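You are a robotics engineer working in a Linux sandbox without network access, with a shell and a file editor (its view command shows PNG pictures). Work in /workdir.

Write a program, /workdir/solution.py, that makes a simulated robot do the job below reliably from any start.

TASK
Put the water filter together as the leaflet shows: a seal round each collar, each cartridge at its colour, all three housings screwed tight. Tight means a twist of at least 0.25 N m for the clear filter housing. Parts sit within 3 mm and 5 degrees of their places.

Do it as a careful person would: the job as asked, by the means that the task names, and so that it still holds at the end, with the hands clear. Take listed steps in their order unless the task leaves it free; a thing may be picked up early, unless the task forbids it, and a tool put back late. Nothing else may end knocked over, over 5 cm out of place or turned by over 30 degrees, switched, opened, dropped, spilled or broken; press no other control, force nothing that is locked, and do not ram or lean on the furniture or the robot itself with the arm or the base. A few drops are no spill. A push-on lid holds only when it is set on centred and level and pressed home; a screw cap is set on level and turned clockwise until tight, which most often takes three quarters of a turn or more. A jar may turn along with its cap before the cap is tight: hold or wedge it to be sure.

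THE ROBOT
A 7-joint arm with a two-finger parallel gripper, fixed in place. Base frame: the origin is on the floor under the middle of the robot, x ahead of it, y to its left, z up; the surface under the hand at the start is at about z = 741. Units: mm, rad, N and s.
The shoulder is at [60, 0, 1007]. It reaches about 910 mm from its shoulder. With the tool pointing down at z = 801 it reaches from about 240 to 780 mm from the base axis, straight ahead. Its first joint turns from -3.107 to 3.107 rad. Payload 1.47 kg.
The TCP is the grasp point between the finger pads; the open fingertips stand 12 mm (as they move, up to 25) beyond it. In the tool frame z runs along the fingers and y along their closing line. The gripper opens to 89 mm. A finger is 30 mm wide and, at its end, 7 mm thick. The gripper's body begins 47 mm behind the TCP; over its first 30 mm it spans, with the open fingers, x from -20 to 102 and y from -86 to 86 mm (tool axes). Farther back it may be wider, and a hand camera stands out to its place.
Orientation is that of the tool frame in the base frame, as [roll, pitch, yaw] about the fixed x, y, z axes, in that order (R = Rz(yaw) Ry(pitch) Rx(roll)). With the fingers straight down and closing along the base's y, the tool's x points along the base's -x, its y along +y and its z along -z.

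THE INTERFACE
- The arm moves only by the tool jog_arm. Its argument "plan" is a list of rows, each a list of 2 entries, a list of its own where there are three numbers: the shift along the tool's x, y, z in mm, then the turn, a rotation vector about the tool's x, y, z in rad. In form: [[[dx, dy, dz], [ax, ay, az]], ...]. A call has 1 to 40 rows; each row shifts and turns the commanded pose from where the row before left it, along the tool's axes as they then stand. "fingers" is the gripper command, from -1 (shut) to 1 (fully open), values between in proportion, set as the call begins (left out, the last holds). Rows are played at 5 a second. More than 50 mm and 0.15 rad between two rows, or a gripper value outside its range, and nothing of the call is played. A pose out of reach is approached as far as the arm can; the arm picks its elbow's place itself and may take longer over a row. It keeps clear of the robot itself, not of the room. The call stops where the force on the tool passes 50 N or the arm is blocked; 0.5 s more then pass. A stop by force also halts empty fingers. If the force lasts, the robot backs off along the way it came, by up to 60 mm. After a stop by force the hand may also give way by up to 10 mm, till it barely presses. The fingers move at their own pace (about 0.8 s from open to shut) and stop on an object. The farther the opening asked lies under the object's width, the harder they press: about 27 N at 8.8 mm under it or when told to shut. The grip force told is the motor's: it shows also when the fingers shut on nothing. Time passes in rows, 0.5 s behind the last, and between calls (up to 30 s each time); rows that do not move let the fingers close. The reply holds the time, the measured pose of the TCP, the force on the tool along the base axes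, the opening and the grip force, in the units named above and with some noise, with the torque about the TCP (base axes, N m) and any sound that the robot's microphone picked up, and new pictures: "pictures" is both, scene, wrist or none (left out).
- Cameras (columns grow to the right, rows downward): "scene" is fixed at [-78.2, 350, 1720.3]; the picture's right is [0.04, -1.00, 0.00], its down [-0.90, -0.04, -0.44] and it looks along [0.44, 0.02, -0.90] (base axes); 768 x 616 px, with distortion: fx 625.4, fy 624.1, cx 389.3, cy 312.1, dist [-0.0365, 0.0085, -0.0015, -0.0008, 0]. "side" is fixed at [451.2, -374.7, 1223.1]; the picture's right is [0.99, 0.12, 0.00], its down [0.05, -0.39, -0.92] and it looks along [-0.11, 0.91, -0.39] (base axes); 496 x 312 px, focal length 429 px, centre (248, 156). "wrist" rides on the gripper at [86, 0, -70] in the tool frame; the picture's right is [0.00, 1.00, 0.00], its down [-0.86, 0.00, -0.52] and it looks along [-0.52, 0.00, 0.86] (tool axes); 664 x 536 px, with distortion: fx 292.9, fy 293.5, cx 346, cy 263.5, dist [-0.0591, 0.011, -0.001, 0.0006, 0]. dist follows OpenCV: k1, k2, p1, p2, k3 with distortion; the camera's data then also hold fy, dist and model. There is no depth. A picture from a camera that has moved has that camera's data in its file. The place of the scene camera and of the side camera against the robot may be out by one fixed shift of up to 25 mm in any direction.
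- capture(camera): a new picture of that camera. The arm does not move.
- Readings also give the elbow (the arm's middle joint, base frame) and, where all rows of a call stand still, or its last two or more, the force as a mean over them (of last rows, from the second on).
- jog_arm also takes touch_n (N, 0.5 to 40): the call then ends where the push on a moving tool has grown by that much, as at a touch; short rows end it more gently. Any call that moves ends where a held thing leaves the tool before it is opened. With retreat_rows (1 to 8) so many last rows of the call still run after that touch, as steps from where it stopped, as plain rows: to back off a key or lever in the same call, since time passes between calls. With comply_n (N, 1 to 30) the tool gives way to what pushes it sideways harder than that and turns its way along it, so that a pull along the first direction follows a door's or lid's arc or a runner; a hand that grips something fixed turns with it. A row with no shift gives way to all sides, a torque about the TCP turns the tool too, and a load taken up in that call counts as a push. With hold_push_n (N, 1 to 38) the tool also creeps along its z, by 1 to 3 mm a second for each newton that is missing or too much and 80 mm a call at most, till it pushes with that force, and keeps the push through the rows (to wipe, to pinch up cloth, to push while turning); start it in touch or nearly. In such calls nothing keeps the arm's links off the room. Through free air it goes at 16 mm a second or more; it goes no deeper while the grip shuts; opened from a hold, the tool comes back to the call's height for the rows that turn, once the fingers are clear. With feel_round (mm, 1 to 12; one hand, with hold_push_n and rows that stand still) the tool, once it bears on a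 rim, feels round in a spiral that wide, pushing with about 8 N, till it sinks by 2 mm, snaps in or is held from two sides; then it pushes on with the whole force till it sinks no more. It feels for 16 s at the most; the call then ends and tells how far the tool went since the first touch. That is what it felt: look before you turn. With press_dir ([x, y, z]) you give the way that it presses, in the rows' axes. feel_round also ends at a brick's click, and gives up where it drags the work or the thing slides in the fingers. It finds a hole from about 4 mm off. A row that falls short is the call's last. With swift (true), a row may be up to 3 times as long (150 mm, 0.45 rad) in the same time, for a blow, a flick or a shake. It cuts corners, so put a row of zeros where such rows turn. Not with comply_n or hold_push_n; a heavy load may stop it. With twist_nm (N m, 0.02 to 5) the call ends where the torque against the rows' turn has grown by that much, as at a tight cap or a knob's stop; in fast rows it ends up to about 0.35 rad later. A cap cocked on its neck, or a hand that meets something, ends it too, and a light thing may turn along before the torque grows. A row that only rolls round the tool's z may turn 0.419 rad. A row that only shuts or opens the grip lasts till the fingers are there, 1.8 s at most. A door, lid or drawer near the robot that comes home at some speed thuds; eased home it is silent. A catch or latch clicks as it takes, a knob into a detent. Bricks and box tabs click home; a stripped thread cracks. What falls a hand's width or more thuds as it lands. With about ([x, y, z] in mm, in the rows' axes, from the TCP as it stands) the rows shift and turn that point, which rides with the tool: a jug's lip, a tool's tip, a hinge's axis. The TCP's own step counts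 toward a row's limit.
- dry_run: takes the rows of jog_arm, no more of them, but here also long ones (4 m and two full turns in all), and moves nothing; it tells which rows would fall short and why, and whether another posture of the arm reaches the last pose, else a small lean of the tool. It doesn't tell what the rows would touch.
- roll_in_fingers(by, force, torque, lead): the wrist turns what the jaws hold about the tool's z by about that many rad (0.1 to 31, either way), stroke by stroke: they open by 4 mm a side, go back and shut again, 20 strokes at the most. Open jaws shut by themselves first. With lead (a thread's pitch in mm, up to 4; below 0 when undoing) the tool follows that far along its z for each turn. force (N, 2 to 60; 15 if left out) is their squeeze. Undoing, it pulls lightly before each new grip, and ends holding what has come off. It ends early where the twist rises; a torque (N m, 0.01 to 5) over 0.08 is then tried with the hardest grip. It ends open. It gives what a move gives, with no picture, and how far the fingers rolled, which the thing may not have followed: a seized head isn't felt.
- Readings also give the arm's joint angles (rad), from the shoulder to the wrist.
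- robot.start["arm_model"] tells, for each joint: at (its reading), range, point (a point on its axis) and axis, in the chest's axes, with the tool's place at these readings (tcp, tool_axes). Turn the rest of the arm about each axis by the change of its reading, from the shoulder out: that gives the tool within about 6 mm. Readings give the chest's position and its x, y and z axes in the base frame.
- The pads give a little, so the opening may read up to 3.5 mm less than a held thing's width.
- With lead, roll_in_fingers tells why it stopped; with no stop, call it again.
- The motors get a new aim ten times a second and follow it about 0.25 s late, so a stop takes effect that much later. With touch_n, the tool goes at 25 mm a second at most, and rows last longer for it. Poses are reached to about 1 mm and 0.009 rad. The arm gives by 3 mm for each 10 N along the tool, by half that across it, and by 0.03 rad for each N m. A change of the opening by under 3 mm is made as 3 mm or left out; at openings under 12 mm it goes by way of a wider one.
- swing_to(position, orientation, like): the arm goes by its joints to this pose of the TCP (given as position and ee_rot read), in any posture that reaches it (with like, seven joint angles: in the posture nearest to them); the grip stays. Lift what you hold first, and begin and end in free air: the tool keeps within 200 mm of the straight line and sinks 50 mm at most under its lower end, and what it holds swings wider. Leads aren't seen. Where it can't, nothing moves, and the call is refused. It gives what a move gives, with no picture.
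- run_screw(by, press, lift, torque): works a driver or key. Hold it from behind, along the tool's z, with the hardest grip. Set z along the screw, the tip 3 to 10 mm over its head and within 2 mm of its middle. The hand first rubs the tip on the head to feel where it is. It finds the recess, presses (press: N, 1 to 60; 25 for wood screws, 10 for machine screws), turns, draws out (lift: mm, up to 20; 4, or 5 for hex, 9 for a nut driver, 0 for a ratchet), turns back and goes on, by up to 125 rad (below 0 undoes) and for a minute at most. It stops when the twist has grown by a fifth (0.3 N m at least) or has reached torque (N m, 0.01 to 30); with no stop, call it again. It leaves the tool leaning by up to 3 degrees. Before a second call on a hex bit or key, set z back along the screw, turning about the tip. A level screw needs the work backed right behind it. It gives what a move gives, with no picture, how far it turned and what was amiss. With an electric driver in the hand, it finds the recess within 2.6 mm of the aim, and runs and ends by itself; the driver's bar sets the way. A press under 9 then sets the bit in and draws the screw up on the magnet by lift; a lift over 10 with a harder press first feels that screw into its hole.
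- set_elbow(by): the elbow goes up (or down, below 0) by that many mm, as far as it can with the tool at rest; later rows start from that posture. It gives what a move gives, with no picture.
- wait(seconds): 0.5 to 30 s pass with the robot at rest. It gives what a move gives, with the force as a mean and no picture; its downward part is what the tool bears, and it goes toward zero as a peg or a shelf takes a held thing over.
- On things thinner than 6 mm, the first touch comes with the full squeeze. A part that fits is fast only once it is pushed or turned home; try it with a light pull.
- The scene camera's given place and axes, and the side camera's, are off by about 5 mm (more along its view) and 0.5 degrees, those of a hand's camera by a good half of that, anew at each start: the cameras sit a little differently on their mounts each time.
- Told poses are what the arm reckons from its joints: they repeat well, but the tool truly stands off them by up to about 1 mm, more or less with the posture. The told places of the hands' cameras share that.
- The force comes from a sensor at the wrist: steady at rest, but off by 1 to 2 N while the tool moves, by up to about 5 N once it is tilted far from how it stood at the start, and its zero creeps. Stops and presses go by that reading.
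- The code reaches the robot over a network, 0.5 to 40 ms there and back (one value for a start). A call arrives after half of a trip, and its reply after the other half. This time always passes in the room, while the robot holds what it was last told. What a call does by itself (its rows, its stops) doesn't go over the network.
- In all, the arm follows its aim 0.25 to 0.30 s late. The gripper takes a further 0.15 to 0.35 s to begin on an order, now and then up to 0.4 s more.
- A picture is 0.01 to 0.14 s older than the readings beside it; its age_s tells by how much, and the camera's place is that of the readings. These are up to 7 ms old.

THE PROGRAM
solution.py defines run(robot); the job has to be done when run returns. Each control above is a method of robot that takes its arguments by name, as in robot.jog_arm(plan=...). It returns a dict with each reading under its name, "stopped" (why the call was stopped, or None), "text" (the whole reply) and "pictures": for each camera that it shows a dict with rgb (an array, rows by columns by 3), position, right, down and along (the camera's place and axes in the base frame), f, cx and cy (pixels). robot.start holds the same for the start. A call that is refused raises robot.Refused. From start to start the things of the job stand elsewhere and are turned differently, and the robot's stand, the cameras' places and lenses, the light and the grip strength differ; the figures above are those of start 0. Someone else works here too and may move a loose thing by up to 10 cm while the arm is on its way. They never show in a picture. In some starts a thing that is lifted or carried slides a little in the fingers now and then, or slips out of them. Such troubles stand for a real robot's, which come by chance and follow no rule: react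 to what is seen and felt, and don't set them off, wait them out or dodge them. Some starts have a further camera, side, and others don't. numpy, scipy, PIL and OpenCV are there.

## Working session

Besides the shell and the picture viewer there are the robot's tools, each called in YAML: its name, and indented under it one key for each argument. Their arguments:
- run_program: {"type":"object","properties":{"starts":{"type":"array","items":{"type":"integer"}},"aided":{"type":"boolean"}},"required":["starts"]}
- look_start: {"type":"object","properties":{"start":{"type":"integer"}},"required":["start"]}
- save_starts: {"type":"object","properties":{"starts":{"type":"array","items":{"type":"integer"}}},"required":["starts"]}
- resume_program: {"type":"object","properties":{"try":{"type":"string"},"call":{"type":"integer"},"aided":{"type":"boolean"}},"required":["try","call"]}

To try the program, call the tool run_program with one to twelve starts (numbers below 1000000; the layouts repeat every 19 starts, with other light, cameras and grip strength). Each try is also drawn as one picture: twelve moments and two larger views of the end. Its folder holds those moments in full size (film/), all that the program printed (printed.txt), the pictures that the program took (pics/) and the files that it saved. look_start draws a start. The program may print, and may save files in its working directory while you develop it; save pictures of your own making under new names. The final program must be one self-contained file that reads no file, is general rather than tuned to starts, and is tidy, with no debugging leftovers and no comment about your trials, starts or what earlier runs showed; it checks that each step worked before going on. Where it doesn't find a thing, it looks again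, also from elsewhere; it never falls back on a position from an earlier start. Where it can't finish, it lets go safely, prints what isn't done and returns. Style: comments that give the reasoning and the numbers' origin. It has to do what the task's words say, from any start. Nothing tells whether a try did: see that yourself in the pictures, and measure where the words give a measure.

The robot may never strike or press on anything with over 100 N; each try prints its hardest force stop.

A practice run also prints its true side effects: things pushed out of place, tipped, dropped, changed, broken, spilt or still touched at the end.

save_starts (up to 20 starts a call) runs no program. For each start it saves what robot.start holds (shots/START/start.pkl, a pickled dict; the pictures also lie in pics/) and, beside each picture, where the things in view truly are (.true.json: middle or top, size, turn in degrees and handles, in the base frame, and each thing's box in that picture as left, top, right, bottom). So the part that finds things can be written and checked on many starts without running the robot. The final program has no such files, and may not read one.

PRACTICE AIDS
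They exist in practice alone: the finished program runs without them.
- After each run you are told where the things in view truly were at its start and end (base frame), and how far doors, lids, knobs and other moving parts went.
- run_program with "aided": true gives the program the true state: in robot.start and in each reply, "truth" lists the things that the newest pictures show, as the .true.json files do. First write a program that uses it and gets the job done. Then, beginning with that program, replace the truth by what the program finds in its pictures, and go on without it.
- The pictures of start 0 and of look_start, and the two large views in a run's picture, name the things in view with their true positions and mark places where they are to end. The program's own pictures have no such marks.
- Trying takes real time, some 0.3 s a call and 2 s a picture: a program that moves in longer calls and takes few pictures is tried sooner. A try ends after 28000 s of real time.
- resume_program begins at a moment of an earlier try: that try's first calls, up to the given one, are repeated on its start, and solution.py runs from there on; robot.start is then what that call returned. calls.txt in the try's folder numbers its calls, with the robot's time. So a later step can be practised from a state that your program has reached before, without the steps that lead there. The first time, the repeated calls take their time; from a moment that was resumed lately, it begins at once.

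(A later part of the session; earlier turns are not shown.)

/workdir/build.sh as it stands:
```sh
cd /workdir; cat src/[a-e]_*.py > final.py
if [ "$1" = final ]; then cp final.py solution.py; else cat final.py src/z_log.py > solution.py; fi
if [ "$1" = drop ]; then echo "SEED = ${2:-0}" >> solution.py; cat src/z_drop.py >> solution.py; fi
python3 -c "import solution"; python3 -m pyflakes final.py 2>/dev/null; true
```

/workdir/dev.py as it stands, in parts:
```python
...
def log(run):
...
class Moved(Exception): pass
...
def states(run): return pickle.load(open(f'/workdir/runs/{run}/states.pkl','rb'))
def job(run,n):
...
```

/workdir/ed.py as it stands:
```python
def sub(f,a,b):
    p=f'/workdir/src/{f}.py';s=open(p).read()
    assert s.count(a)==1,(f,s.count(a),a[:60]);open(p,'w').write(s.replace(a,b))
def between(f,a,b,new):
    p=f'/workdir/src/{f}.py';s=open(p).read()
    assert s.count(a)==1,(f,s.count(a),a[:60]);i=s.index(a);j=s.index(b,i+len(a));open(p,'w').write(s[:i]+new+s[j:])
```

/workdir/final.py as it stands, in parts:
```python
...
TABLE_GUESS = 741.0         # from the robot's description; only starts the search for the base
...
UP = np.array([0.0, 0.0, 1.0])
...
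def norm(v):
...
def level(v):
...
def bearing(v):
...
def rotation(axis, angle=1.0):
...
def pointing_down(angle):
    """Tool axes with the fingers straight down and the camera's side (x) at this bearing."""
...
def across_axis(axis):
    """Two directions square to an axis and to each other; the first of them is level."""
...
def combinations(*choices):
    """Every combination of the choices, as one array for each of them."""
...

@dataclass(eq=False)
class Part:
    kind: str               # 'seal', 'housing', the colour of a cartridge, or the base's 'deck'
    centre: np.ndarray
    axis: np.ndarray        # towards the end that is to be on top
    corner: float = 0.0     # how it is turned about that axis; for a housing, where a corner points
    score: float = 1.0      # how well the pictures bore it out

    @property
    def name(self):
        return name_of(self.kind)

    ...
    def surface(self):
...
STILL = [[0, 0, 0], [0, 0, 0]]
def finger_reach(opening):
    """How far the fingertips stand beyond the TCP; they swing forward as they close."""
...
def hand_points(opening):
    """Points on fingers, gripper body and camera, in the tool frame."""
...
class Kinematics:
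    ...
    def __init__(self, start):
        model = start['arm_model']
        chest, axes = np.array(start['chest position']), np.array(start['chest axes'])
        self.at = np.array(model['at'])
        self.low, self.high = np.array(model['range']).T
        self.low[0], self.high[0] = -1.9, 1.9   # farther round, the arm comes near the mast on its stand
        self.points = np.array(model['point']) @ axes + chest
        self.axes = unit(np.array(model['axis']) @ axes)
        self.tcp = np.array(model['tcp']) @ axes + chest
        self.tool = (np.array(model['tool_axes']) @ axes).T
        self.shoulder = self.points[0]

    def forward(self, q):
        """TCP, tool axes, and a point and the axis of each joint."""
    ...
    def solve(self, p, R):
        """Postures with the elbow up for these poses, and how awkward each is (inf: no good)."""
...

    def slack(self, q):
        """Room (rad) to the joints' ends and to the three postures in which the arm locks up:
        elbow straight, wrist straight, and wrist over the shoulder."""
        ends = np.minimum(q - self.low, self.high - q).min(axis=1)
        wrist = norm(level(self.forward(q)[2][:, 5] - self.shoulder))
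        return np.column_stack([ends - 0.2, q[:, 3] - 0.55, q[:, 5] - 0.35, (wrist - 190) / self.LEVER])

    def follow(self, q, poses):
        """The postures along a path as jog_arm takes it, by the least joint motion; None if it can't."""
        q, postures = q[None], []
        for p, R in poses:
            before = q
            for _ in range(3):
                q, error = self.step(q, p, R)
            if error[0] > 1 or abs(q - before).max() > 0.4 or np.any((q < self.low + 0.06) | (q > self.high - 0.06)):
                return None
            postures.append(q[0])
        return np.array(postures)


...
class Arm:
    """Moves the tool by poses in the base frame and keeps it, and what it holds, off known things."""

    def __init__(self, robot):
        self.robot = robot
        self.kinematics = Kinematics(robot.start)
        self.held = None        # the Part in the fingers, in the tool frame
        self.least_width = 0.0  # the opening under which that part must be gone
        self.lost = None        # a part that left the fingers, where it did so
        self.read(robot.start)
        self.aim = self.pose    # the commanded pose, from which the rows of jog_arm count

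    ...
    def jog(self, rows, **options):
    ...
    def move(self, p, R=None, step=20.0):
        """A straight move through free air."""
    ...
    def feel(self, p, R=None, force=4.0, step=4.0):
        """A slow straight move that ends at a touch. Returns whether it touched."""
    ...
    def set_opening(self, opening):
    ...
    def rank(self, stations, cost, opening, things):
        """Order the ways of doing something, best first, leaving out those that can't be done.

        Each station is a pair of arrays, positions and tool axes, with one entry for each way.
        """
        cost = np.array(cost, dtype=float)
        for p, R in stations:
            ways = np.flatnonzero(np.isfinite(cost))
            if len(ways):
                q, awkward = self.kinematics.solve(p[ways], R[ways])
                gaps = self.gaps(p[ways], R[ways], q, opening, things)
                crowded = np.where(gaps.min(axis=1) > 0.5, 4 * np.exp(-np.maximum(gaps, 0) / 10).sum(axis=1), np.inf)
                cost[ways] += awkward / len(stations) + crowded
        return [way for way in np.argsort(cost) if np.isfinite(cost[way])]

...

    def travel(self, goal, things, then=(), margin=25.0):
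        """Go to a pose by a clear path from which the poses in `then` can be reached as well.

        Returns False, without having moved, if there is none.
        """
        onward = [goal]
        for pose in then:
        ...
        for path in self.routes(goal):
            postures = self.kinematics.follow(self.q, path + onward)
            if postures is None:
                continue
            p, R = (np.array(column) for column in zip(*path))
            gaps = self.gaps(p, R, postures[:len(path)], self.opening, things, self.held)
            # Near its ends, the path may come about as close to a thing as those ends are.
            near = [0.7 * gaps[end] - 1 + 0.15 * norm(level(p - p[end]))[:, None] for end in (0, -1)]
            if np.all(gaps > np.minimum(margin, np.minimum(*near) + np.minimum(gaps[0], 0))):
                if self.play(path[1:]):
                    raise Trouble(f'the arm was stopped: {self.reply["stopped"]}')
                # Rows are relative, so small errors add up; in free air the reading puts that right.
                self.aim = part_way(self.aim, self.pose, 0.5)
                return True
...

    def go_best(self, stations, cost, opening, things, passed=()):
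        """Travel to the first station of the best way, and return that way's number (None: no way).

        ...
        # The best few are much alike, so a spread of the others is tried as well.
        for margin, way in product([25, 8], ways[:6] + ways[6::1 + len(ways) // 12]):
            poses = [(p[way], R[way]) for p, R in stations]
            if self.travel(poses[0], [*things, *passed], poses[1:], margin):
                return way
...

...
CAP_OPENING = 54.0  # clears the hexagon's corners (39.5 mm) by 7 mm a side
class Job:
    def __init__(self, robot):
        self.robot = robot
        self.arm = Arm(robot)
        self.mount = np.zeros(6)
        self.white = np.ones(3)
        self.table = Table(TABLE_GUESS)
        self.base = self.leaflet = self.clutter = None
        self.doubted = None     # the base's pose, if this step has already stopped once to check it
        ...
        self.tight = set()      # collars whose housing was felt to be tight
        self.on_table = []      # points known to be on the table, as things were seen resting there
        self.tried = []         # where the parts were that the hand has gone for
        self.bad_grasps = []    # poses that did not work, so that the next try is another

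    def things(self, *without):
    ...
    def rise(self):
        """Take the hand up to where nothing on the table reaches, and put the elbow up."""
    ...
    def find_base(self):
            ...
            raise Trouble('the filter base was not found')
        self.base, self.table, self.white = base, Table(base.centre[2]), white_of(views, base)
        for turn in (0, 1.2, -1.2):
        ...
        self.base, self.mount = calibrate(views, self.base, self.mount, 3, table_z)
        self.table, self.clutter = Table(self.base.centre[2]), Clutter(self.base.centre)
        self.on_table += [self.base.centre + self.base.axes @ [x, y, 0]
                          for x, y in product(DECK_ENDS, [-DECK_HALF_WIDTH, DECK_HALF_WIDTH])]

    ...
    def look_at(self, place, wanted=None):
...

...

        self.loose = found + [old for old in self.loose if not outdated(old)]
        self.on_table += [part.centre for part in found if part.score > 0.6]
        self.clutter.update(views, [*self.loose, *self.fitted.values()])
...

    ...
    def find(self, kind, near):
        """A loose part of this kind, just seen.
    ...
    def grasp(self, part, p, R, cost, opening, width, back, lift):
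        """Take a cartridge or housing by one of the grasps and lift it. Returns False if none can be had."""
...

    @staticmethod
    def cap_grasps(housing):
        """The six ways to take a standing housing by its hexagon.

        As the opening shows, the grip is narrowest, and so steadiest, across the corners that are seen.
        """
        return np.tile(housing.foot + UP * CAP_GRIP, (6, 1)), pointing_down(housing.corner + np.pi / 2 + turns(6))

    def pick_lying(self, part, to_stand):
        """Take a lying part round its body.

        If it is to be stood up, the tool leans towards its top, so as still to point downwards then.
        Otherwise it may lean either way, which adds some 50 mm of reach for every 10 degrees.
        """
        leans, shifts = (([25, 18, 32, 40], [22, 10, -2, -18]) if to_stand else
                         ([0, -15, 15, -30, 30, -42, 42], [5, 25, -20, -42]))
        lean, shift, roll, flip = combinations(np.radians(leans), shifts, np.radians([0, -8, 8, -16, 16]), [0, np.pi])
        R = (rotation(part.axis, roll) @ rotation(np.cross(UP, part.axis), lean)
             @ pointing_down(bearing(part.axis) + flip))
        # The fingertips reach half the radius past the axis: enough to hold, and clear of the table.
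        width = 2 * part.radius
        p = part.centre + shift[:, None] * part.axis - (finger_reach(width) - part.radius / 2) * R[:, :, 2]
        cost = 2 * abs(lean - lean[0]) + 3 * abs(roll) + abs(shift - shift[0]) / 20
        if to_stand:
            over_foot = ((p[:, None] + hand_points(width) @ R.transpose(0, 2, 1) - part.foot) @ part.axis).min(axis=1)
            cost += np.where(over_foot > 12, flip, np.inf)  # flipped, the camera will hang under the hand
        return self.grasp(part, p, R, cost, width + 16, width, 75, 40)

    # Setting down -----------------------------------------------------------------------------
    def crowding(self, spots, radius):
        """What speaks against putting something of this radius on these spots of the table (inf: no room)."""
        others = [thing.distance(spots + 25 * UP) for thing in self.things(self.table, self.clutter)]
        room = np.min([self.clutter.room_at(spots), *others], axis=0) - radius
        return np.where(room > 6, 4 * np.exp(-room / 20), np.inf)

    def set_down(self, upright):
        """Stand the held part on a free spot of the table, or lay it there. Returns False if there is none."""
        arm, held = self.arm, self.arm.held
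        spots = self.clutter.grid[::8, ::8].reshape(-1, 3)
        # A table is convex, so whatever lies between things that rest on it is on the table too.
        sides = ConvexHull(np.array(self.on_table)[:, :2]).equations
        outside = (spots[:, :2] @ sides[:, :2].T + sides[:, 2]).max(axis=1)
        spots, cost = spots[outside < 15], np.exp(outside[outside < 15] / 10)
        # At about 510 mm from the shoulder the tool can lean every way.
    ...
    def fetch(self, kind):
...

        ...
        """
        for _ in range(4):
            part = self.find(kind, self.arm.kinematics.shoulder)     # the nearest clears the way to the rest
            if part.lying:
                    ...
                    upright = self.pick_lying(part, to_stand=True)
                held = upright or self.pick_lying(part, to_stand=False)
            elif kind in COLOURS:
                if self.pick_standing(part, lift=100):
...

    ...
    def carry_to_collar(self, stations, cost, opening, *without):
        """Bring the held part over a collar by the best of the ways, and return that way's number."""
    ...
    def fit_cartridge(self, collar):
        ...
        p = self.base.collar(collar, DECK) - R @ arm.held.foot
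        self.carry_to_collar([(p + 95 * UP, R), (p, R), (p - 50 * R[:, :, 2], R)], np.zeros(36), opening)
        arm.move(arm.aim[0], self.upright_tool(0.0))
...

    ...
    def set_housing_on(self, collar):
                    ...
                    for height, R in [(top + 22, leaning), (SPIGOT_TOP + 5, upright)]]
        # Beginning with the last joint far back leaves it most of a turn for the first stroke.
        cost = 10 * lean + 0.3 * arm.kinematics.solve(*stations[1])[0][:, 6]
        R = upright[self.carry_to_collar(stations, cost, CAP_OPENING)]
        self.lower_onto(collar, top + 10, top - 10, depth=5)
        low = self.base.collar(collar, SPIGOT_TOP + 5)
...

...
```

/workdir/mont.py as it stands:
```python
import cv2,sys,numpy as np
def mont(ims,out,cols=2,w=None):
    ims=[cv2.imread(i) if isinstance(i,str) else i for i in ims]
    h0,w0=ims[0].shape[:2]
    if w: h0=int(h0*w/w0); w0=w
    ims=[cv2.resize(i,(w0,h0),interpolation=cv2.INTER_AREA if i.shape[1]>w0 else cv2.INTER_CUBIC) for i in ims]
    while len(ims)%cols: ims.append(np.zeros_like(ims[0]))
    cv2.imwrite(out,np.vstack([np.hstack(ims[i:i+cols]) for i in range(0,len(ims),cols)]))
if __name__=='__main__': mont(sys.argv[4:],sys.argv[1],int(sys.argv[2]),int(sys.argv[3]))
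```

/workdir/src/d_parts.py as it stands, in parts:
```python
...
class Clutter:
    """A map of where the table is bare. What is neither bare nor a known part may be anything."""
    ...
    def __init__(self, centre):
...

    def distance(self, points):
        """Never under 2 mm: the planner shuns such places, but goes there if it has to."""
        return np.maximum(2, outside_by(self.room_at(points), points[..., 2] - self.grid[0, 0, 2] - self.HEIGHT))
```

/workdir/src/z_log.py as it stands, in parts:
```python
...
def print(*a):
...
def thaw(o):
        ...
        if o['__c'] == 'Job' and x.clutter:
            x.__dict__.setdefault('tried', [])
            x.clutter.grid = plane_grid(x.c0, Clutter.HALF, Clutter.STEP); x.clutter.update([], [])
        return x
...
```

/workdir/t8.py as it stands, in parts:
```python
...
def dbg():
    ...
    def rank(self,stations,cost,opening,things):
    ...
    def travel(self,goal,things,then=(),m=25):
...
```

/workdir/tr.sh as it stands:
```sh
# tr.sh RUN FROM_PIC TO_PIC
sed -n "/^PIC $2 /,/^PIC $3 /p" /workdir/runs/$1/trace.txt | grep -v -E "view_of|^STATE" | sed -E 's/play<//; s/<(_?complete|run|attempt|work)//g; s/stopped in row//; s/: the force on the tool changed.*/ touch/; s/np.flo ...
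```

```bash
cd /workdir && python3 dev.py 3 640 035_start19 75 76 035_start33 75 100 101 035_start28 41; cat t8.py
```

```text
from dev import *
import collections
def dbg():
    _rank=Arm.rank
    def rank(self,stations,cost,opening,things):
        r=_rank(self,stations,cost,opening,things)
        ik=[self.kinematics.solve(p,R) for p,R in stations];ok=np.all([np.isfinite(a) for _,a in ik],axis=0)
        hit=collections.Counter()
        for (p,R),(q,_) in zip(stations,ik):
            if ok.any():
                g=self.gaps(p[ok],R[ok],q[ok],opening,things)
                for t,c in zip(things,(g<.5).sum(0)):
                    if c: hit[getattr(t,'kind',type(t).__name__)]+=int(c)
        print('   rank',len(cost),'ik',[int(np.isfinite(a).sum()) for _,a in ik],'all',ok.sum(),'left',len(r),dict(hit),ik[0][0][r[0]] if r else '');return r
    Arm.rank=rank
    _travel=Arm.travel
    def travel(self,goal,things,then=(),m=25):
        r=_travel(self,goal,things,then,m)
        if not r: why['fail']+=1
        else: print('   ok after',why['fail'],self.q);why.clear()
        return r
    Arm.travel=travel
why=collections.Counter()
if __name__=='__main__':
  dbg()
  for run in sys.argv[1:]:
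    for n,s in enumerate(states(run)):
        if 'free spot' in str(s[0]):
          for up in (True,False):
            j=job(run,n);print(run,n,up,j.arm.held.axis);why.clear()
            try: j.set_down(up)
            except Trouble as t: print('  ',t,dict(why))
def explain(self,goal,things,then=(),margin=25):
    onward=[goal]
    for pose in then: onward+=line(onward[-1],pose)
    print('   from',self.aim[0],self.q,'to',goal[0])
    for path in list(self.routes(goal))[:7]:
        top=max(p[2] for p,_ in path)
        q=self.kinematics.follow(self.q,path+onward)
        if q is None:
            k=next(k for k in range(1,len(path+onward)+1) if self.kinematics.follow(self.q,(path+onward)[:k]) is None)
            print('     top %.0f follow fails at'%top,k,len(path),k>1 and self.kinematics.follow(self.q,(path+onward)[:k-1])[-1:]);continue
        p,R=(np.array(c) for c in zip(*path));g=self.gaps(p,R,q[:len(path)],self.opening,things,self.held)
        near = [0.7 * g[end] - 1 + 0.15 * norm(level(p - p[end]))[:, None] for end in (0, -1)]
        d=g-np.minimum(margin, np.minimum(*near) + np.minimum(g[0], 0))
        print('     top %.0f'%top,len(path),[(getattr(t,'kind',type(t).__name__),int(k),round(a,1),round(b,1)) for t,k,a,b in zip(things,d.argmin(0),d.min(0),g[0]) if a<=0])
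    raise Moved
```

View /workdir/v/a.png

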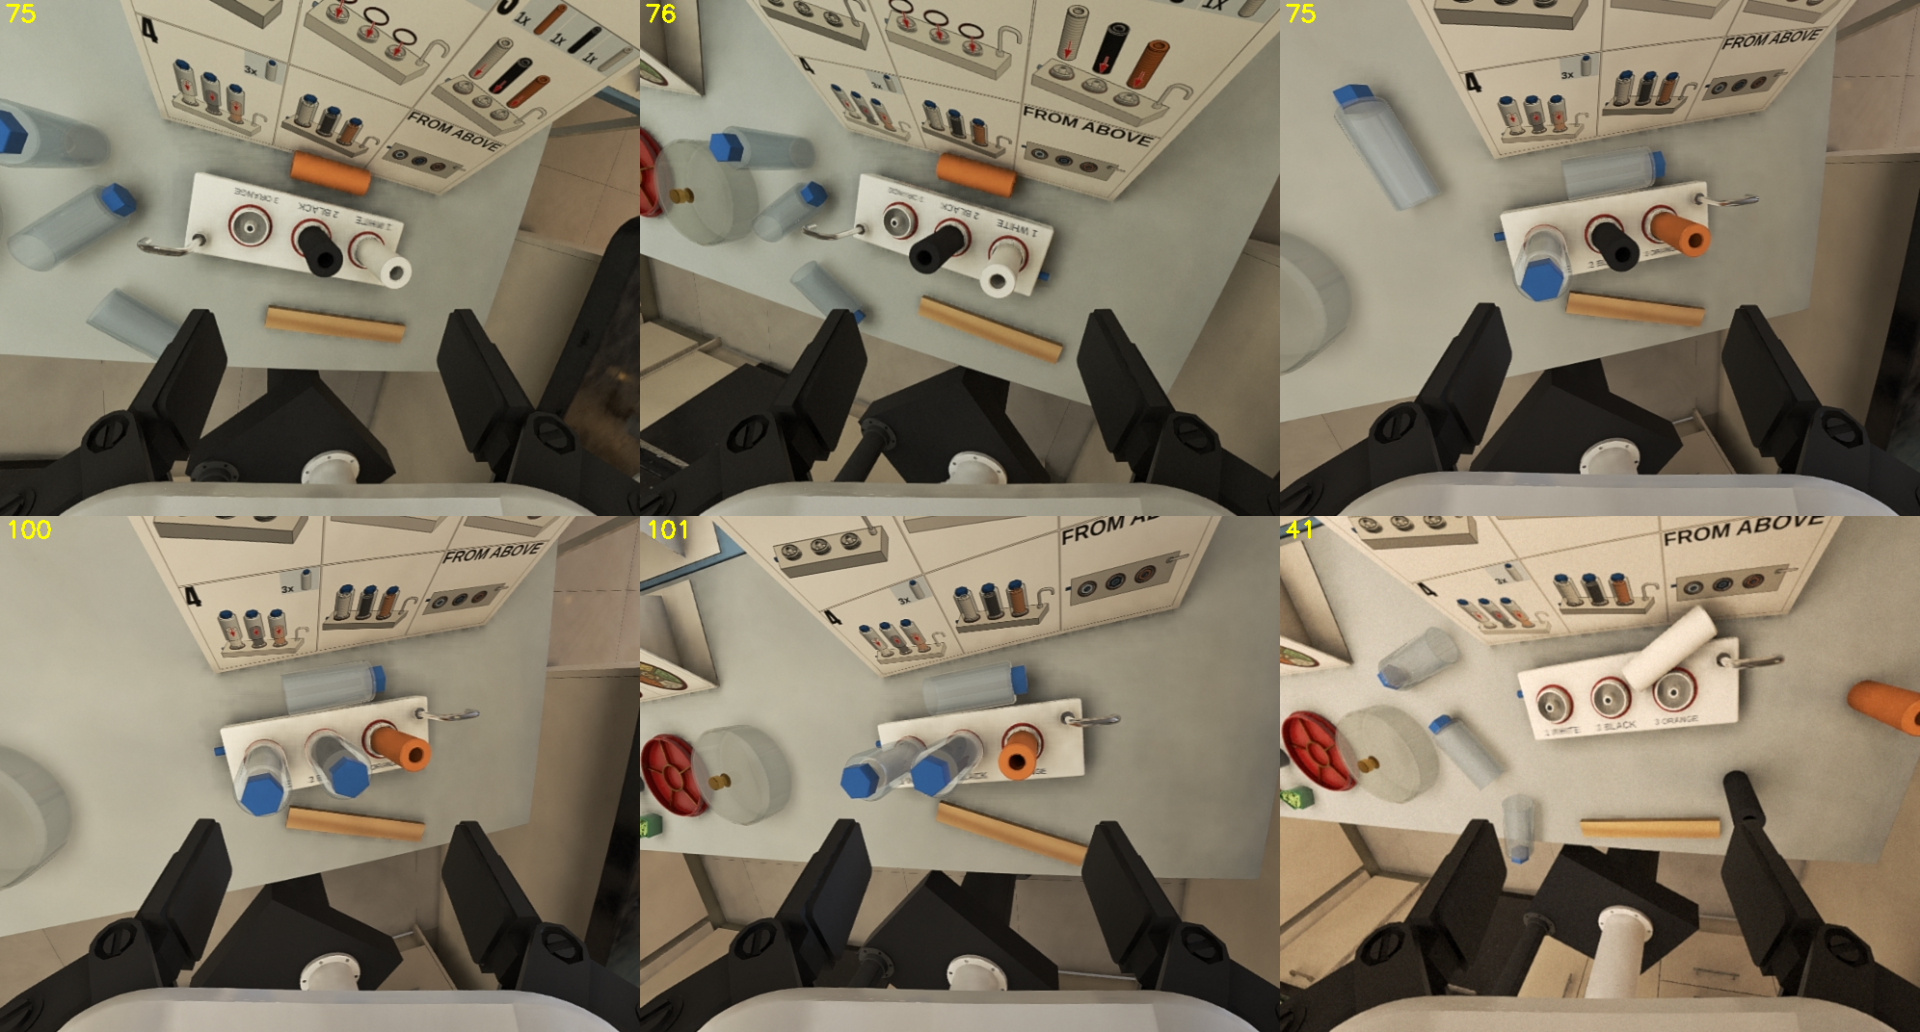

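```bash
cd /workdir && python3 - <<'EOF'
from t8 import *
for run in ['032_start4','032_start7','033_start10','033_start11','034_start3']:
    L=log(run)
    for n,s in enumerate(states(run)):
        if 'left the fingers' in str(s[0]):
            j=job(run,n);l=j.arm.lost
            k=next(k for k,e in enumerate(L) if e['t']>s[1]);before={tuple(t['centre']) for e in L[k-4:k] for t in e['truth']}
            new={(tuple(t['centre']),t['tilt']) for e in L[k:k+4] for t in e['truth'] if l.kind in t['name'] and tuple(t['centre']) not in before}
            print(run,s[1],l.kind,l.centre,'low %.0f tilt %.0f'%(l.surface()[:,2].min()-j.table.z,np.degrees(l.tilt)),new)
print([(i,s[:2]) for i,s in enumerate(states('035_start21'))][7:11])
EOF
bash tr.sh 035_start21 65 67 170 | tail -8; grep -h "travel<go_best<\(carry\|set_down\)" runs/03[34]*/trace.txt | awk '{print $2,$3}' | sed 's/play<travel<go_best<//' | awk '{n=substr($2,2); a[$1]=a[$1]" "n} END{for(k in a) print k,a[k]}'
```

```text
032_start4 738.0 housing [177.29 502.25 839.98] low 25 tilt 0 {((178.0, 503.0, 815.0), 0)}
032_start7 392.9 housing [ 345.43 -415.64  844.34] low 40 tilt 0 {((295.0, -519.0, 763.0), 90)}
032_start7 475.6 housing [ 372.31 -317.34  947.74] low 144 tilt 0 {((374.0, -318.0, 804.0), 0)}
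033_start10 469.4 housing [263.62 434.93 911.91] low 112 tilt 0 {((336.0, 365.0, 759.0), 90)}
033_start11 227.8 white [704.    99.11 919.72] low 133 tilt 0 {((707.0, 89.0, 786.0), 0)}
034_start3 317.1 orange [730.68 143.27 907.97] low 114 tilt 0 {((810.0, 98.0, 758.0), 90)}
[(7, ((2, 'orange'), 380.2)), (8, ((0, 'housing'), 426.7)), (9, (('the housing left the fingers',), 496.5)), (10, ((0, 'housing'), 503.6))]
485.3 _play2<move<lift<grasp n4 {} p[106.8 562.7 909.2] e[-0.4 0.2 0.1] F[0.1, 0.1, -1.5] T-0.01 w34.6 q[1. 0.4 0.6 1.7 -0.3 1.1 2.2] 
491.7 _play2<travel<go_best<carry_to_collar n27 {} p[131. 408.1 1054.2] e[0.5 0.1 -0.2] F[0.0, 0.1, -1.1] T-0.01 w34.6 q[0.9 -0.3 0.4 2. 0.1 1.3 1. ] 
492.8 set_opening<_play2<travel<go_best<carry_to_collar n2 {'fingers': -0.04} p[130.9 408.1 1054.1] e[0.4 0.1 -0.3] F[-0.1, -0.1, 0.2] T-0.01 w43.2 q[0.9 -0.3 0.4 2. 0.1 
496.5 set_opening<_play2<travel<go_best<carry_to_collar n2 {'fingers': -1.0} p[130.9 408.1 1054. ] e[0.4 0.1 -0.4] F[0.1, -0.1, 0.1] T-0.01 w0.0 q[0.9 -0.3 0.4 2. 0.1 1.3
>> DROP housing [130.3 408.9 975.3] tilt 0 -> [([193.0, 603.0, 765.0], 90)]
!! ('the housing left the fingers',)
>> Collar 1, housing: the housing left the fingers.
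497.9 set_opening<release<recover n2 {'fingers': -0.64} p[130.9 408.1 1054. ] e[0. 0. 0.] F[0.0, 0.0, -0.1] T-0.01 w15.8 q[0.9 -0.3 0.4 2. 0.1 1.3 1. ] 
set_down<fetch  27 21 40 15 40 2 24 22 22 33 34 26 26 36 22 28 26 24 25 31 40 4 34 35 40 4 19 30 36 37 38 24 40 5 40 15 29 32 37 35 36 20 38 30 40 1 28 18 40 21
carry_to_collar<set_housing_on  21 30 24 37 24 40 5 34 40 1 36 20 40 21 21 24 13 26 30 26 40 16 37 40 4 26 30 30 40 25 40 14 28 28 29 32 32 18 25 26 38 28 28
carry_to_collar<fit_cartridge  40 2 16 40 13 31 11 38 29 40 13 37 22 30 17 17 15 18 27 40 4 15 21 40 22 33 40 21 18 19 34 16 25 20 14 40 1 22 17 36 12 40 15 27 21
carry_to_collar<fit_seal  11 19 36 12 11 40 1 13 13 40 10 34 11 12 14 28 19 15 15 37 14 11 12 11 11 33 12 13 14 17 38 15 33 39 10 30 39 34
```

```bash
cd /workdir && sed -n '/^PIC 82 /,$p' runs/035_start23/trace.txt | sed -E 's/_play2<//; s/<(_?complete|run|attempt|work|_tighten)//g; s/  +/ /g' | cut -c1-200 | head -16;  tail -4 runs/035_start23/trace.txt | cut -c1-200; python3 - <<'EOF'
from t8 import *
S=states('035_start23');n=[i for i,s in enumerate(S) if 'camera cannot' in str(s[0])][-1]
j=job('035_start23',n);print(j.arm.q,j.arm.p,j.arm.kinematics.low,j.arm.kinematics.high)
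Arm.travel=explain
try: j.rise()
except Moved: pass
EOF
```

```text
PIC 82 ['view_of', 'stereo', 'look_at', 'find']
500.4 play<travel<go_best<view_of n6 {} p[ 178.9 476. 1079.8] e[-0.7 -0.5 1. ] F[-0.3, -0.5, 0.4] T-0.03 w88.8 q[ 1.6 -0.1 -0.3 1.9 0.2 1.1 -0.3] 
PIC 83 ['view_of', 'stereo', 'look_at', 'find']
502.9 play<travel<go_best<view_of n4 {} p[ 51.9 544.4 1085.3] e[ 1.2 0.1 -0. ] F[-0.4, -0.4, -0.1] T-0.01 w88.8 q[ 1.9 0.2 -0.2 1.5 -0.2 1.4 0.2] 
PIC 84 ['view_of', 'stereo', 'look_at', 'find']
!! ('the camera cannot be brought to where it should look',)
STATE 13
!! ('the camera cannot be brought to where it should look',)
STATE 14
!! ('the camera cannot be brought to where it should look',)
STATE 15
!! ('the camera cannot be brought to where it should look',)
STATE 16
!! ('the camera cannot be brought to where it should look',)
STATE 17
!! ('the camera cannot be brought to where it should look',)
>> Collar 2, black cartridge: no loose black cartridge is to be seen.
655.4 set_opening<release<recover<attempt<_complete n2 {'fingers': 1.0} p[  51.8  544.3 1085.4] e[0. 0. 0.] F[-0.6, -0.4, 0.1] T-0.01 w88.8 q[ 1.9  0.2 -0.2  1.5 -0.2  1.4  0.2]  
!! ('the camera cannot be brought to where it should look',)
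>> Not done: black cartridge on collar 2, orange cartridge on collar 3, housing on collar 1, housing on collar 2, housing on collar 3.
[ 1.85  0.19 -0.19  1.5  -0.19  1.41  0.18] [  51.8  544.3 1085.4] [-1.9  -2.02 -3.05 -0.05 -3.05 -1.66 -3.05] [1.9  2.06 3.05 3.16 3.05 3.11 3.05]
   from [  51.8  544.4 1085.4] [ 1.85  0.19 -0.19  1.5  -0.19  1.41  0.18] to [  53.97  399.93 1110.91]
```

```bash
cd /workdir && cp -r src src_bak3 && cat > e6.py <<'EOF'
from ed import *
sub('b_arm','''        self.low[0], self.high[0] = -1.9, 1.9   # farther round, the arm comes near the mast on its stand
''','')
between('b_arm','''    def slack(''','''    def follow(''','''    def slack(self, q):
        """Room (rad) to the joints' ends, to the mast that stands behind the arm, and to the three
        postures in which the arm locks up: elbow straight, wrist straight, and wrist over the shoulder."""
        ends = np.minimum(q - self.low, self.high - q).min(axis=1)
        wrist = norm(level(self.forward(q)[2][:, 5] - self.shoulder))
        return np.column_stack([ends - 0.2, 1.8 - abs(q[:, 0]),
                                q[:, 3] - 0.55, q[:, 5] - 0.35, (wrist - 190) / self.LEVER])

''')
sub('b_arm','''        q, postures = q[None], []
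''','''        low, high = np.minimum(self.low + 0.06, q - 0.03), np.maximum(self.high - 0.06, q + 0.03)
        q, postures = q[None], []
''')
sub('b_arm','np.any((q < self.low + 0.06) | (q > self.high - 0.06))','np.any((q < low) | (q > high))')
between('a_head','''@dataclass(eq=False)
class Table''','''    def distance(self, points):
        return points''','''@dataclass(eq=False)
class Table:
    z: float
    known: list             # points known to be on it, as things were seen resting there

    def overhang(self, points):
        """How far points may be beyond its edge. It is convex, so what lies between known points is on it."""
        sides = ConvexHull(np.array(self.known)[:, :2]).equations
        return (points[:, :2] @ sides[:, :2].T + sides[:, 2]).max(axis=1)

''')
sub('b_arm','''    def __init__(self, robot):
        self.robot = robot
''','''    def __init__(self, robot, table):
        self.robot = robot
        self.table = table
''')
sub('b_arm','''        for p, R in stations:
            ways''','''        for p, R in stations:
            ways''')
sub('b_arm','''                cost[ways] += awkward / len(stations) + crowded
''','''                # The less the wrist has to turn, the shorter the time for which a load is in the air.
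                detour = 0.5 * abs(q[:, 6] - self.q[6]) if self.held else 0
                cost[ways] += (awkward + detour) / len(stations) + crowded
''')
sub('b_arm','''    def travel(self, goal, things, then=(), margin=25.0):
        """Go to a pose by a clear path from which the poses in `then` can be reached as well.

        Returns False, without having moved, if there is none.
''','''    def travel(self, goal, things, then, margin, overhang):
        """Go to a pose by a clear path from which the poses in `then` can be reached as well.

        A load goes at most `overhang` beyond the table. Returns False, without having moved, if there is no such path.
''')
sub('b_arm','''            postures = self.kinematics.follow(self.q, path + onward)
            if postures is None:
                continue
            p, R = (np.array(column) for column in zip(*path))
''','''            p, R = (np.array(column) for column in zip(*path))
            if self.held:
                beyond = self.table.overhang(p + R @ self.held.centre)
                if beyond.max() > max(0, beyond[0], beyond[-1]) + overhang:
                    continue
            postures = self.kinematics.follow(self.q, path + onward)
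            if postures is None:
                continue
''')
sub('b_arm','''        for margin, way in product([25, 8], ways[:6] + ways[6::1 + len(ways) // 12]):
''','''        for overhang, margin, way in product([15, np.inf] if self.held else [np.inf], [25, 8],
                                             ways[:6] + ways[6::1 + len(ways) // 12]):
''')
sub('b_arm','poses[1:], margin):','poses[1:], margin, overhang):')
sub('e_job','''        self.arm = Arm(robot)
''','''        self.table = Table(TABLE_GUESS, [])
        self.arm = Arm(robot, self.table)
''')
sub('e_job','''        self.table = Table(TABLE_GUESS)
''','')
sub('e_job','''        self.on_table = []      # points known to be on the table, as things were seen resting there
''','')
sub('e_job','self.base, self.table, self.white = base, Table(base.centre[2]), white_of','self.base, self.table.z, self.white = base, base.centre[2], white_of')
sub('e_job','''        self.table, self.clutter = Table(self.base.centre[2]), Clutter(self.base.centre)
        self.on_table += [self.base.centre + self.base.axes @ [x, y, 0]
                          for x, y''','''        self.table.z, self.clutter = self.base.centre[2], Clutter(self.base.centre)
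        self.table.known = [self.base.centre + self.base.axes @ [x, y, 0]
                            for x, y''')
sub('e_job','self.on_table += [part','self.table.known += [part')
sub('e_job','''        # A table is convex, so whatever lies between things that rest on it is on the table too.
        sides = ConvexHull(np.array(self.on_table)[:, :2]).equations
        outside = (spots[:, :2] @ sides[:, :2].T + sides[:, 2]).max(axis=1)
''','''        outside = self.table.overhang(spots)
''')
between('e_job','''    def pick_lying(''','''    # Setting down''','''    @staticmethod
    def lying_grasps(part, to_stand, snug=False):
        """Ways to take a lying part round its body, what speaks against each, and the opening for them.

        If it is to be stood up, the tool leans towards its top, so as still to point downwards then.
        Otherwise it may lean either way, which adds some 50 mm of reach for every 10 degrees.
        """
        leans, shifts = (([25, 18, 32, 40], [22, 10, -2, -18]) if to_stand else
                         ([0, -15, 15, -30, 30, -42, 42], [5, 25, -20, -42]))
        rolls = [0, -8, 8, -16, 16] + snug * [-24, 24]
        lean, shift, roll, flip = combinations(np.radians(leans), shifts, np.radians(rolls), [0, np.pi])
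        R = (rotation(part.axis, roll) @ rotation(np.cross(UP, part.axis), lean)
             @ pointing_down(bearing(part.axis) + flip))
        # The fingertips reach half the radius past the axis: enough to hold, and clear of the table.
        # In a tight place, they keep close to the part and only just pass its axis.
        width = 2 * part.radius
        depth, opening = (4, width + 6) if snug else (part.radius / 2, width + 16)
        p = part.centre + shift[:, None] * part.axis - (finger_reach(width) - depth) * R[:, :, 2]
        cost = 2 * abs(lean - lean[0]) + 3 * abs(roll) + abs(shift - shift[0]) / 20
        if to_stand:
            over_foot = ((p[:, None] + hand_points(width) @ R.transpose(0, 2, 1) - part.foot) @ part.axis).min(axis=1)
            cost += np.where(over_foot > 12, flip, np.inf)  # flipped, the camera will hang under the hand
        return p, R, cost, opening

    def pick_lying(self, part, to_stand, snug=False):
        return self.grasp(part, *self.lying_grasps(part, to_stand, snug), 2 * part.radius, 75, 40)

    def roll_free(self, part):
        """Roll a lying part a little way off what it lies against. Returns False if that can't help."""
        arm, side = self.arm, across_axis(part.axis)[0]

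        def grasps_after(shift):
            p, R, cost, opening = self.lying_grasps(replace(part, centre=part.centre + shift * side), False, snug=True)
            return len(arm.rank([(p, R)], cost, opening, self.things(part)))

        shift = max([6, -6, 12, -12, 18, -18, 24, -24], key=grasps_after)
        if not grasps_after(shift):
            return False
        # The part goes half as far as the shut fingertips on it, and these are 14 mm across.
        stroke = 2 * np.clip(shift, -11, 11) * side
        along, roll, flip = combinations([0, 20, -20, 40, -40], np.radians([0, -8, 8, -16, 16]), [0, np.pi])
        R = rotation(part.axis, roll) @ pointing_down(bearing(part.axis) + flip)
        p = part.centre + along[:, None] * part.axis + part.radius * UP - stroke / 4 - finger_reach(0) * R[:, :, 2]
        arm.set_opening(0)
        way = arm.go_best([(p + 25 * UP, R), (p, R), (p + stroke, R)], abs(along) / 20 + 6 * abs(roll), 0,
                          self.things(part), passed=[part])
        if way is None:
            return False
        arm.feel(p[way] - 8 * UP, force=2, step=1)
        arm.jog([[(stroke @ R[way] / 15).tolist(), [0, 0, 0]]] * 15 + [STILL], hold_push_n=3)
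        arm.aim = arm.pose
        arm.move(arm.p + 25 * UP, step=4)
        return True

''')
sub('e_job','''        for _ in range(4):
            part = self.find(kind''','''        for _ in range(6):
            part = self.find(kind''')
sub('e_job','''                held = upright or self.pick_lying(part, to_stand=False)
''','''                held = upright or self.pick_lying(part, False) or self.pick_lying(part, False, snug=True)
                if not held and self.roll_free(part):
                    continue
''')
sub('e_job','''        # Beginning with the last joint far back leaves it most of a turn for the first stroke.
        cost = 10 * lean + 0.3 * arm.kinematics.solve(*stations[1])[0][:, 6]
        R = upright[self.carry_to_collar(stations, cost, CAP_OPENING)]
''','''        R = upright[self.carry_to_collar(stations, 10 * lean, CAP_OPENING)]
''')
sub('e_job','(p + 95 * UP, R)','(p + 75 * UP, R)')
sub('z_log',"            x.__dict__.setdefault('tried', [])\n","            x.table.__dict__.setdefault('known', getattr(x, 'on_table', [])); x.arm.table = x.table; x.arm.kinematics.low[0], x.arm.kinematics.high[0] = -3.1, 3.1\n")
EOF
python3 e6.py && bash build.sh && cat > t24.py <<'EOF'
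from t8 import *
dbg()
for run in ['035_start19','035_start33']:
    N=[n for n,s in enumerate(states(run)) if 'out of reach' in str(s[0])]
    for n in (N[0],N[-1]):
        j=job(run,n);p=min(j.loose,key=lambda p:norm(p.centre-j.tried[-1]));print(run,n,states(run)[n][:2],p.centre,'leaflet',j.leaflet.distance(p.surface()).min(),'base',j.base.distance(p.surface()).min())
        Job.picture=lambda s:(_ for _ in ()).throw(Moved())
        t=time.time()
        try: print(j.pick_lying(p,False,True));j.robot.width=0;print(j.roll_free(p),time.time()-t)
        except Moved: print('grasp found')
EOF
python3 t24.py
```

```text
035_start19 12 (('the orange cartridge is out of reach',), 561.2) [397.98 510.15 753.33] leaflet -10.007548558933756 base 22.68594612699114
   rank 392 ik [294, 319, 330] all 279 left 0 {'Leaflet': 563, 'white': 105, 'black': 119, 'Table': 167, 'Base': 157, 'Clutter': 79, 'seal': 24} 
False
   rank 392 ik [316] all 316 left 0 {'Table': 196, 'Base': 136, 'Leaflet': 316, 'Clutter': 90, 'seal': 16, 'white': 34, 'black': 40} 
   rank 392 ik [319] all 319 left 0 {'Table': 203, 'Base': 179, 'Leaflet': 319, 'Clutter': 89, 'seal': 32, 'white': 53, 'black': 79} 
   rank 392 ik [316] all 316 left 0 {'Table': 196, 'Base': 132, 'Leaflet': 316, 'Clutter': 92, 'seal': 8, 'white': 32, 'black': 38} 
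   rank 392 ik [324] all 324 left 0 {'Table': 208, 'Base': 308, 'Leaflet': 324, 'Clutter': 88, 'seal': 48, 'white': 59, 'black': 107} 
   rank 392 ik [310] all 310 left 0 {'Table': 190, 'Base': 104, 'Leaflet': 310, 'Clutter': 90, 'white': 32, 'black': 22} 
   rank 392 ik [324] all 324 left 0 {'Table': 210, 'Base': 324, 'Leaflet': 314, 'Clutter': 92, 'seal': 68, 'white': 71, 'black': 113} 
   rank 392 ik [304] all 304 left 0 {'Table': 186, 'Base': 88, 'Leaflet': 304, 'Clutter': 88, 'white': 22, 'black': 12} 
   rank 392 ik [326] all 326 left 0 {'Table': 212, 'Base': 326, 'Leaflet': 192, 'Clutter': 92, 'seal': 96, 'white': 86, 'black': 153} 
   rank 392 ik [316] all 316 left 0 {'Table': 196, 'Base': 136, 'Leaflet': 316, 'Clutter': 90, 'seal': 16, 'white': 34, 'black': 40} 
False 2.0842320919036865
035_start19 26 (('the orange cartridge is out of reach',), 635.5) [398.77 510.1  758.63] leaflet -7.709322107834846 base 23.14329898766978
   rank 392 ik [294, 323, 330] all 285 left 0 {'Leaflet': 487, 'white': 110, 'black': 123, 'Table': 69, 'Base': 123, 'Clutter': 67, 'seal': 46} 
False
   rank 392 ik [320] all 320 left 0 {'Table': 72, 'Base': 100, 'Leaflet': 320, 'Clutter': 66, 'seal': 20, 'white': 38, 'black': 40} 
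   rank 392 ik [321] all 321 left 0 {'Table': 69, 'Base': 153, 'Leaflet': 321, 'Clutter': 75, 'seal': 61, 'white': 54, 'black': 78} 
   rank 392 ik [318] all 318 left 0 {'Table': 72, 'Base': 88, 'Leaflet': 318, 'Clutter': 68, 'seal': 8, 'white': 32, 'black': 40} 
   rank 392 ik [325] all 325 left 0 {'Table': 67, 'Base': 287, 'Leaflet': 325, 'Clutter': 73, 'seal': 77, 'white': 59, 'black': 98} 
   rank 392 ik [306] all 306 left 0 {'Table': 72, 'Base': 72, 'Leaflet': 306, 'Clutter': 74, 'white': 30, 'black': 17} 
   rank 392 ik [328] all 328 left 0 {'Table': 66, 'Base': 328, 'Leaflet': 286, 'Clutter': 76, 'seal': 86, 'white': 67, 'black': 111} 
   rank 392 ik [304] all 304 left 0 {'Table': 72, 'Base': 56, 'Leaflet': 304, 'Clutter': 74, 'white': 20, 'black': 10} 
   rank 392 ik [328] all 328 left 0 {'Table': 64, 'Base': 328, 'Leaflet': 176, 'Clutter': 66, 'seal': 111, 'white': 85, 'black': 155} 
   rank 392 ik [320] all 320 left 0 {'Table': 72, 'Base': 100, 'Leaflet': 320, 'Clutter': 66, 'seal': 20, 'white': 38, 'black': 40} 
False 2.383086681365967
035_start33 12 (('the housing is out of reach',), 618.0) [508.97 354.08 762.57] leaflet 13.828647734422589 base -1.593283062953482
   rank 392 ik [339, 348, 371] all 320 left 0 {'Base': 362, 'Leaflet': 252, 'white': 137, 'black': 301, 'orange': 219, 'housing': 220, 'Clutter': 16, 'seal': 68} 
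False
   rank 392 ik [350] all 350 left 0 {'Base': 326, 'Leaflet': 226, 'Clutter': 22, 'seal': 53, 'white': 50, 'black': 100, 'orange': 68, 'housing': 70} 
   rank 392 ik [349] all 349 left 0 {'Base': 341, 'Leaflet': 160, 'Clutter': 24, 'seal': 89, 'white': 62, 'black': 153, 'orange': 98, 'housing': 80} 
   rank 392 ik [350] all 350 left 0 {'Base': 202, 'Leaflet': 314, 'Clutter': 20, 'seal': 44, 'white': 42, 'black': 78, 'orange': 54, 'housing': 55} 
   rank 392 ik [348] all 348 left 0 {'Base': 340, 'Leaflet': 128, 'Clutter': 24, 'seal': 150, 'white': 66, 'black': 187, 'orange': 124, 'housing': 96} 
   rank 392 ik [350] all 350 left 0 {'Base': 102, 'Leaflet': 350, 'Clutter': 19, 'seal': 24, 'white': 32, 'black': 52, 'orange': 42, 'housing': 51} 
   rank 392 ik [344] all 344 left 0 {'Base': 336, 'Leaflet': 100, 'Clutter': 22, 'seal': 210, 'white': 74, 'black': 215, 'orange': 133, 'housing': 108} 
   rank 392 ik [348] all 348 left 0 {'Base': 80, 'Leaflet': 348, 'Clutter': 17, 'seal': 13, 'white': 28, 'black': 36, 'orange': 34, 'housing': 44} 
   rank 392 ik [344] all 344 left 0 {'Base': 340, 'Leaflet': 58, 'Clutter': 22, 'seal': 268, 'white': 85, 'black': 241, 'orange': 145, 'housing': 111} 
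   rank 392 ik [350] all 350 left 0 {'Base': 326, 'Leaflet': 226, 'Clutter': 22, 'seal': 53, 'white': 50, 'black': 100, 'orange': 68, 'housing': 70} 
False 2.3510916233062744
035_start33 35 (('the housing is out of reach',), 950.8) [508.69 354.8  762.2 ] leaflet 12.66893666703826 base -2.242761632498464
   rank 392 ik [339, 348, 371] all 320 left 0 {'Base': 359, 'Leaflet': 260, 'white': 137, 'black': 295, 'orange': 215, 'housing': 706, 'Clutter': 16, 'seal': 66} 
False
   rank 392 ik [346] all 346 left 0 {'Base': 334, 'Leaflet': 230, 'Clutter': 20, 'seal': 57, 'white': 48, 'black': 101, 'orange': 66, 'housing': 233} 
   rank 392 ik [349] all 349 left 0 {'Base': 341, 'Leaflet': 164, 'Clutter': 24, 'seal': 92, 'white': 63, 'black': 153, 'orange': 97, 'housing': 305} 
   rank 392 ik [347] all 347 left 0 {'Base': 199, 'Leaflet': 320, 'Clutter': 20, 'seal': 43, 'white': 45, 'black': 81, 'orange': 49, 'housing': 203} 
   rank 392 ik [346] all 346 left 0 {'Base': 338, 'Leaflet': 132, 'Clutter': 24, 'seal': 138, 'white': 66, 'black': 185, 'orange': 119, 'housing': 349} 
   rank 392 ik [346] all 346 left 0 {'Base': 102, 'Leaflet': 346, 'Clutter': 18, 'seal': 28, 'white': 35, 'black': 48, 'orange': 42, 'housing': 160} 
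   rank 392 ik [344] all 344 left 0 {'Base': 336, 'Leaflet': 100, 'Clutter': 24, 'seal': 215, 'white': 77, 'black': 215, 'orange': 133, 'housing': 384} 
   rank 392 ik [346] all 346 left 0 {'Base': 76, 'Leaflet': 346, 'Clutter': 17, 'seal': 15, 'white': 28, 'black': 34, 'orange': 31, 'housing': 125} 
   rank 392 ik [344] all 344 left 0 {'Base': 340, 'Leaflet': 64, 'Clutter': 22, 'seal': 272, 'white': 88, 'black': 241, 'orange': 141, 'housing': 396} 
   rank 392 ik [346] all 346 left 0 {'Base': 334, 'Leaflet': 230, 'Clutter': 20, 'seal': 57, 'white': 48, 'black': 101, 'orange': 66, 'housing': 233} 
False 2.0811760425567627
```

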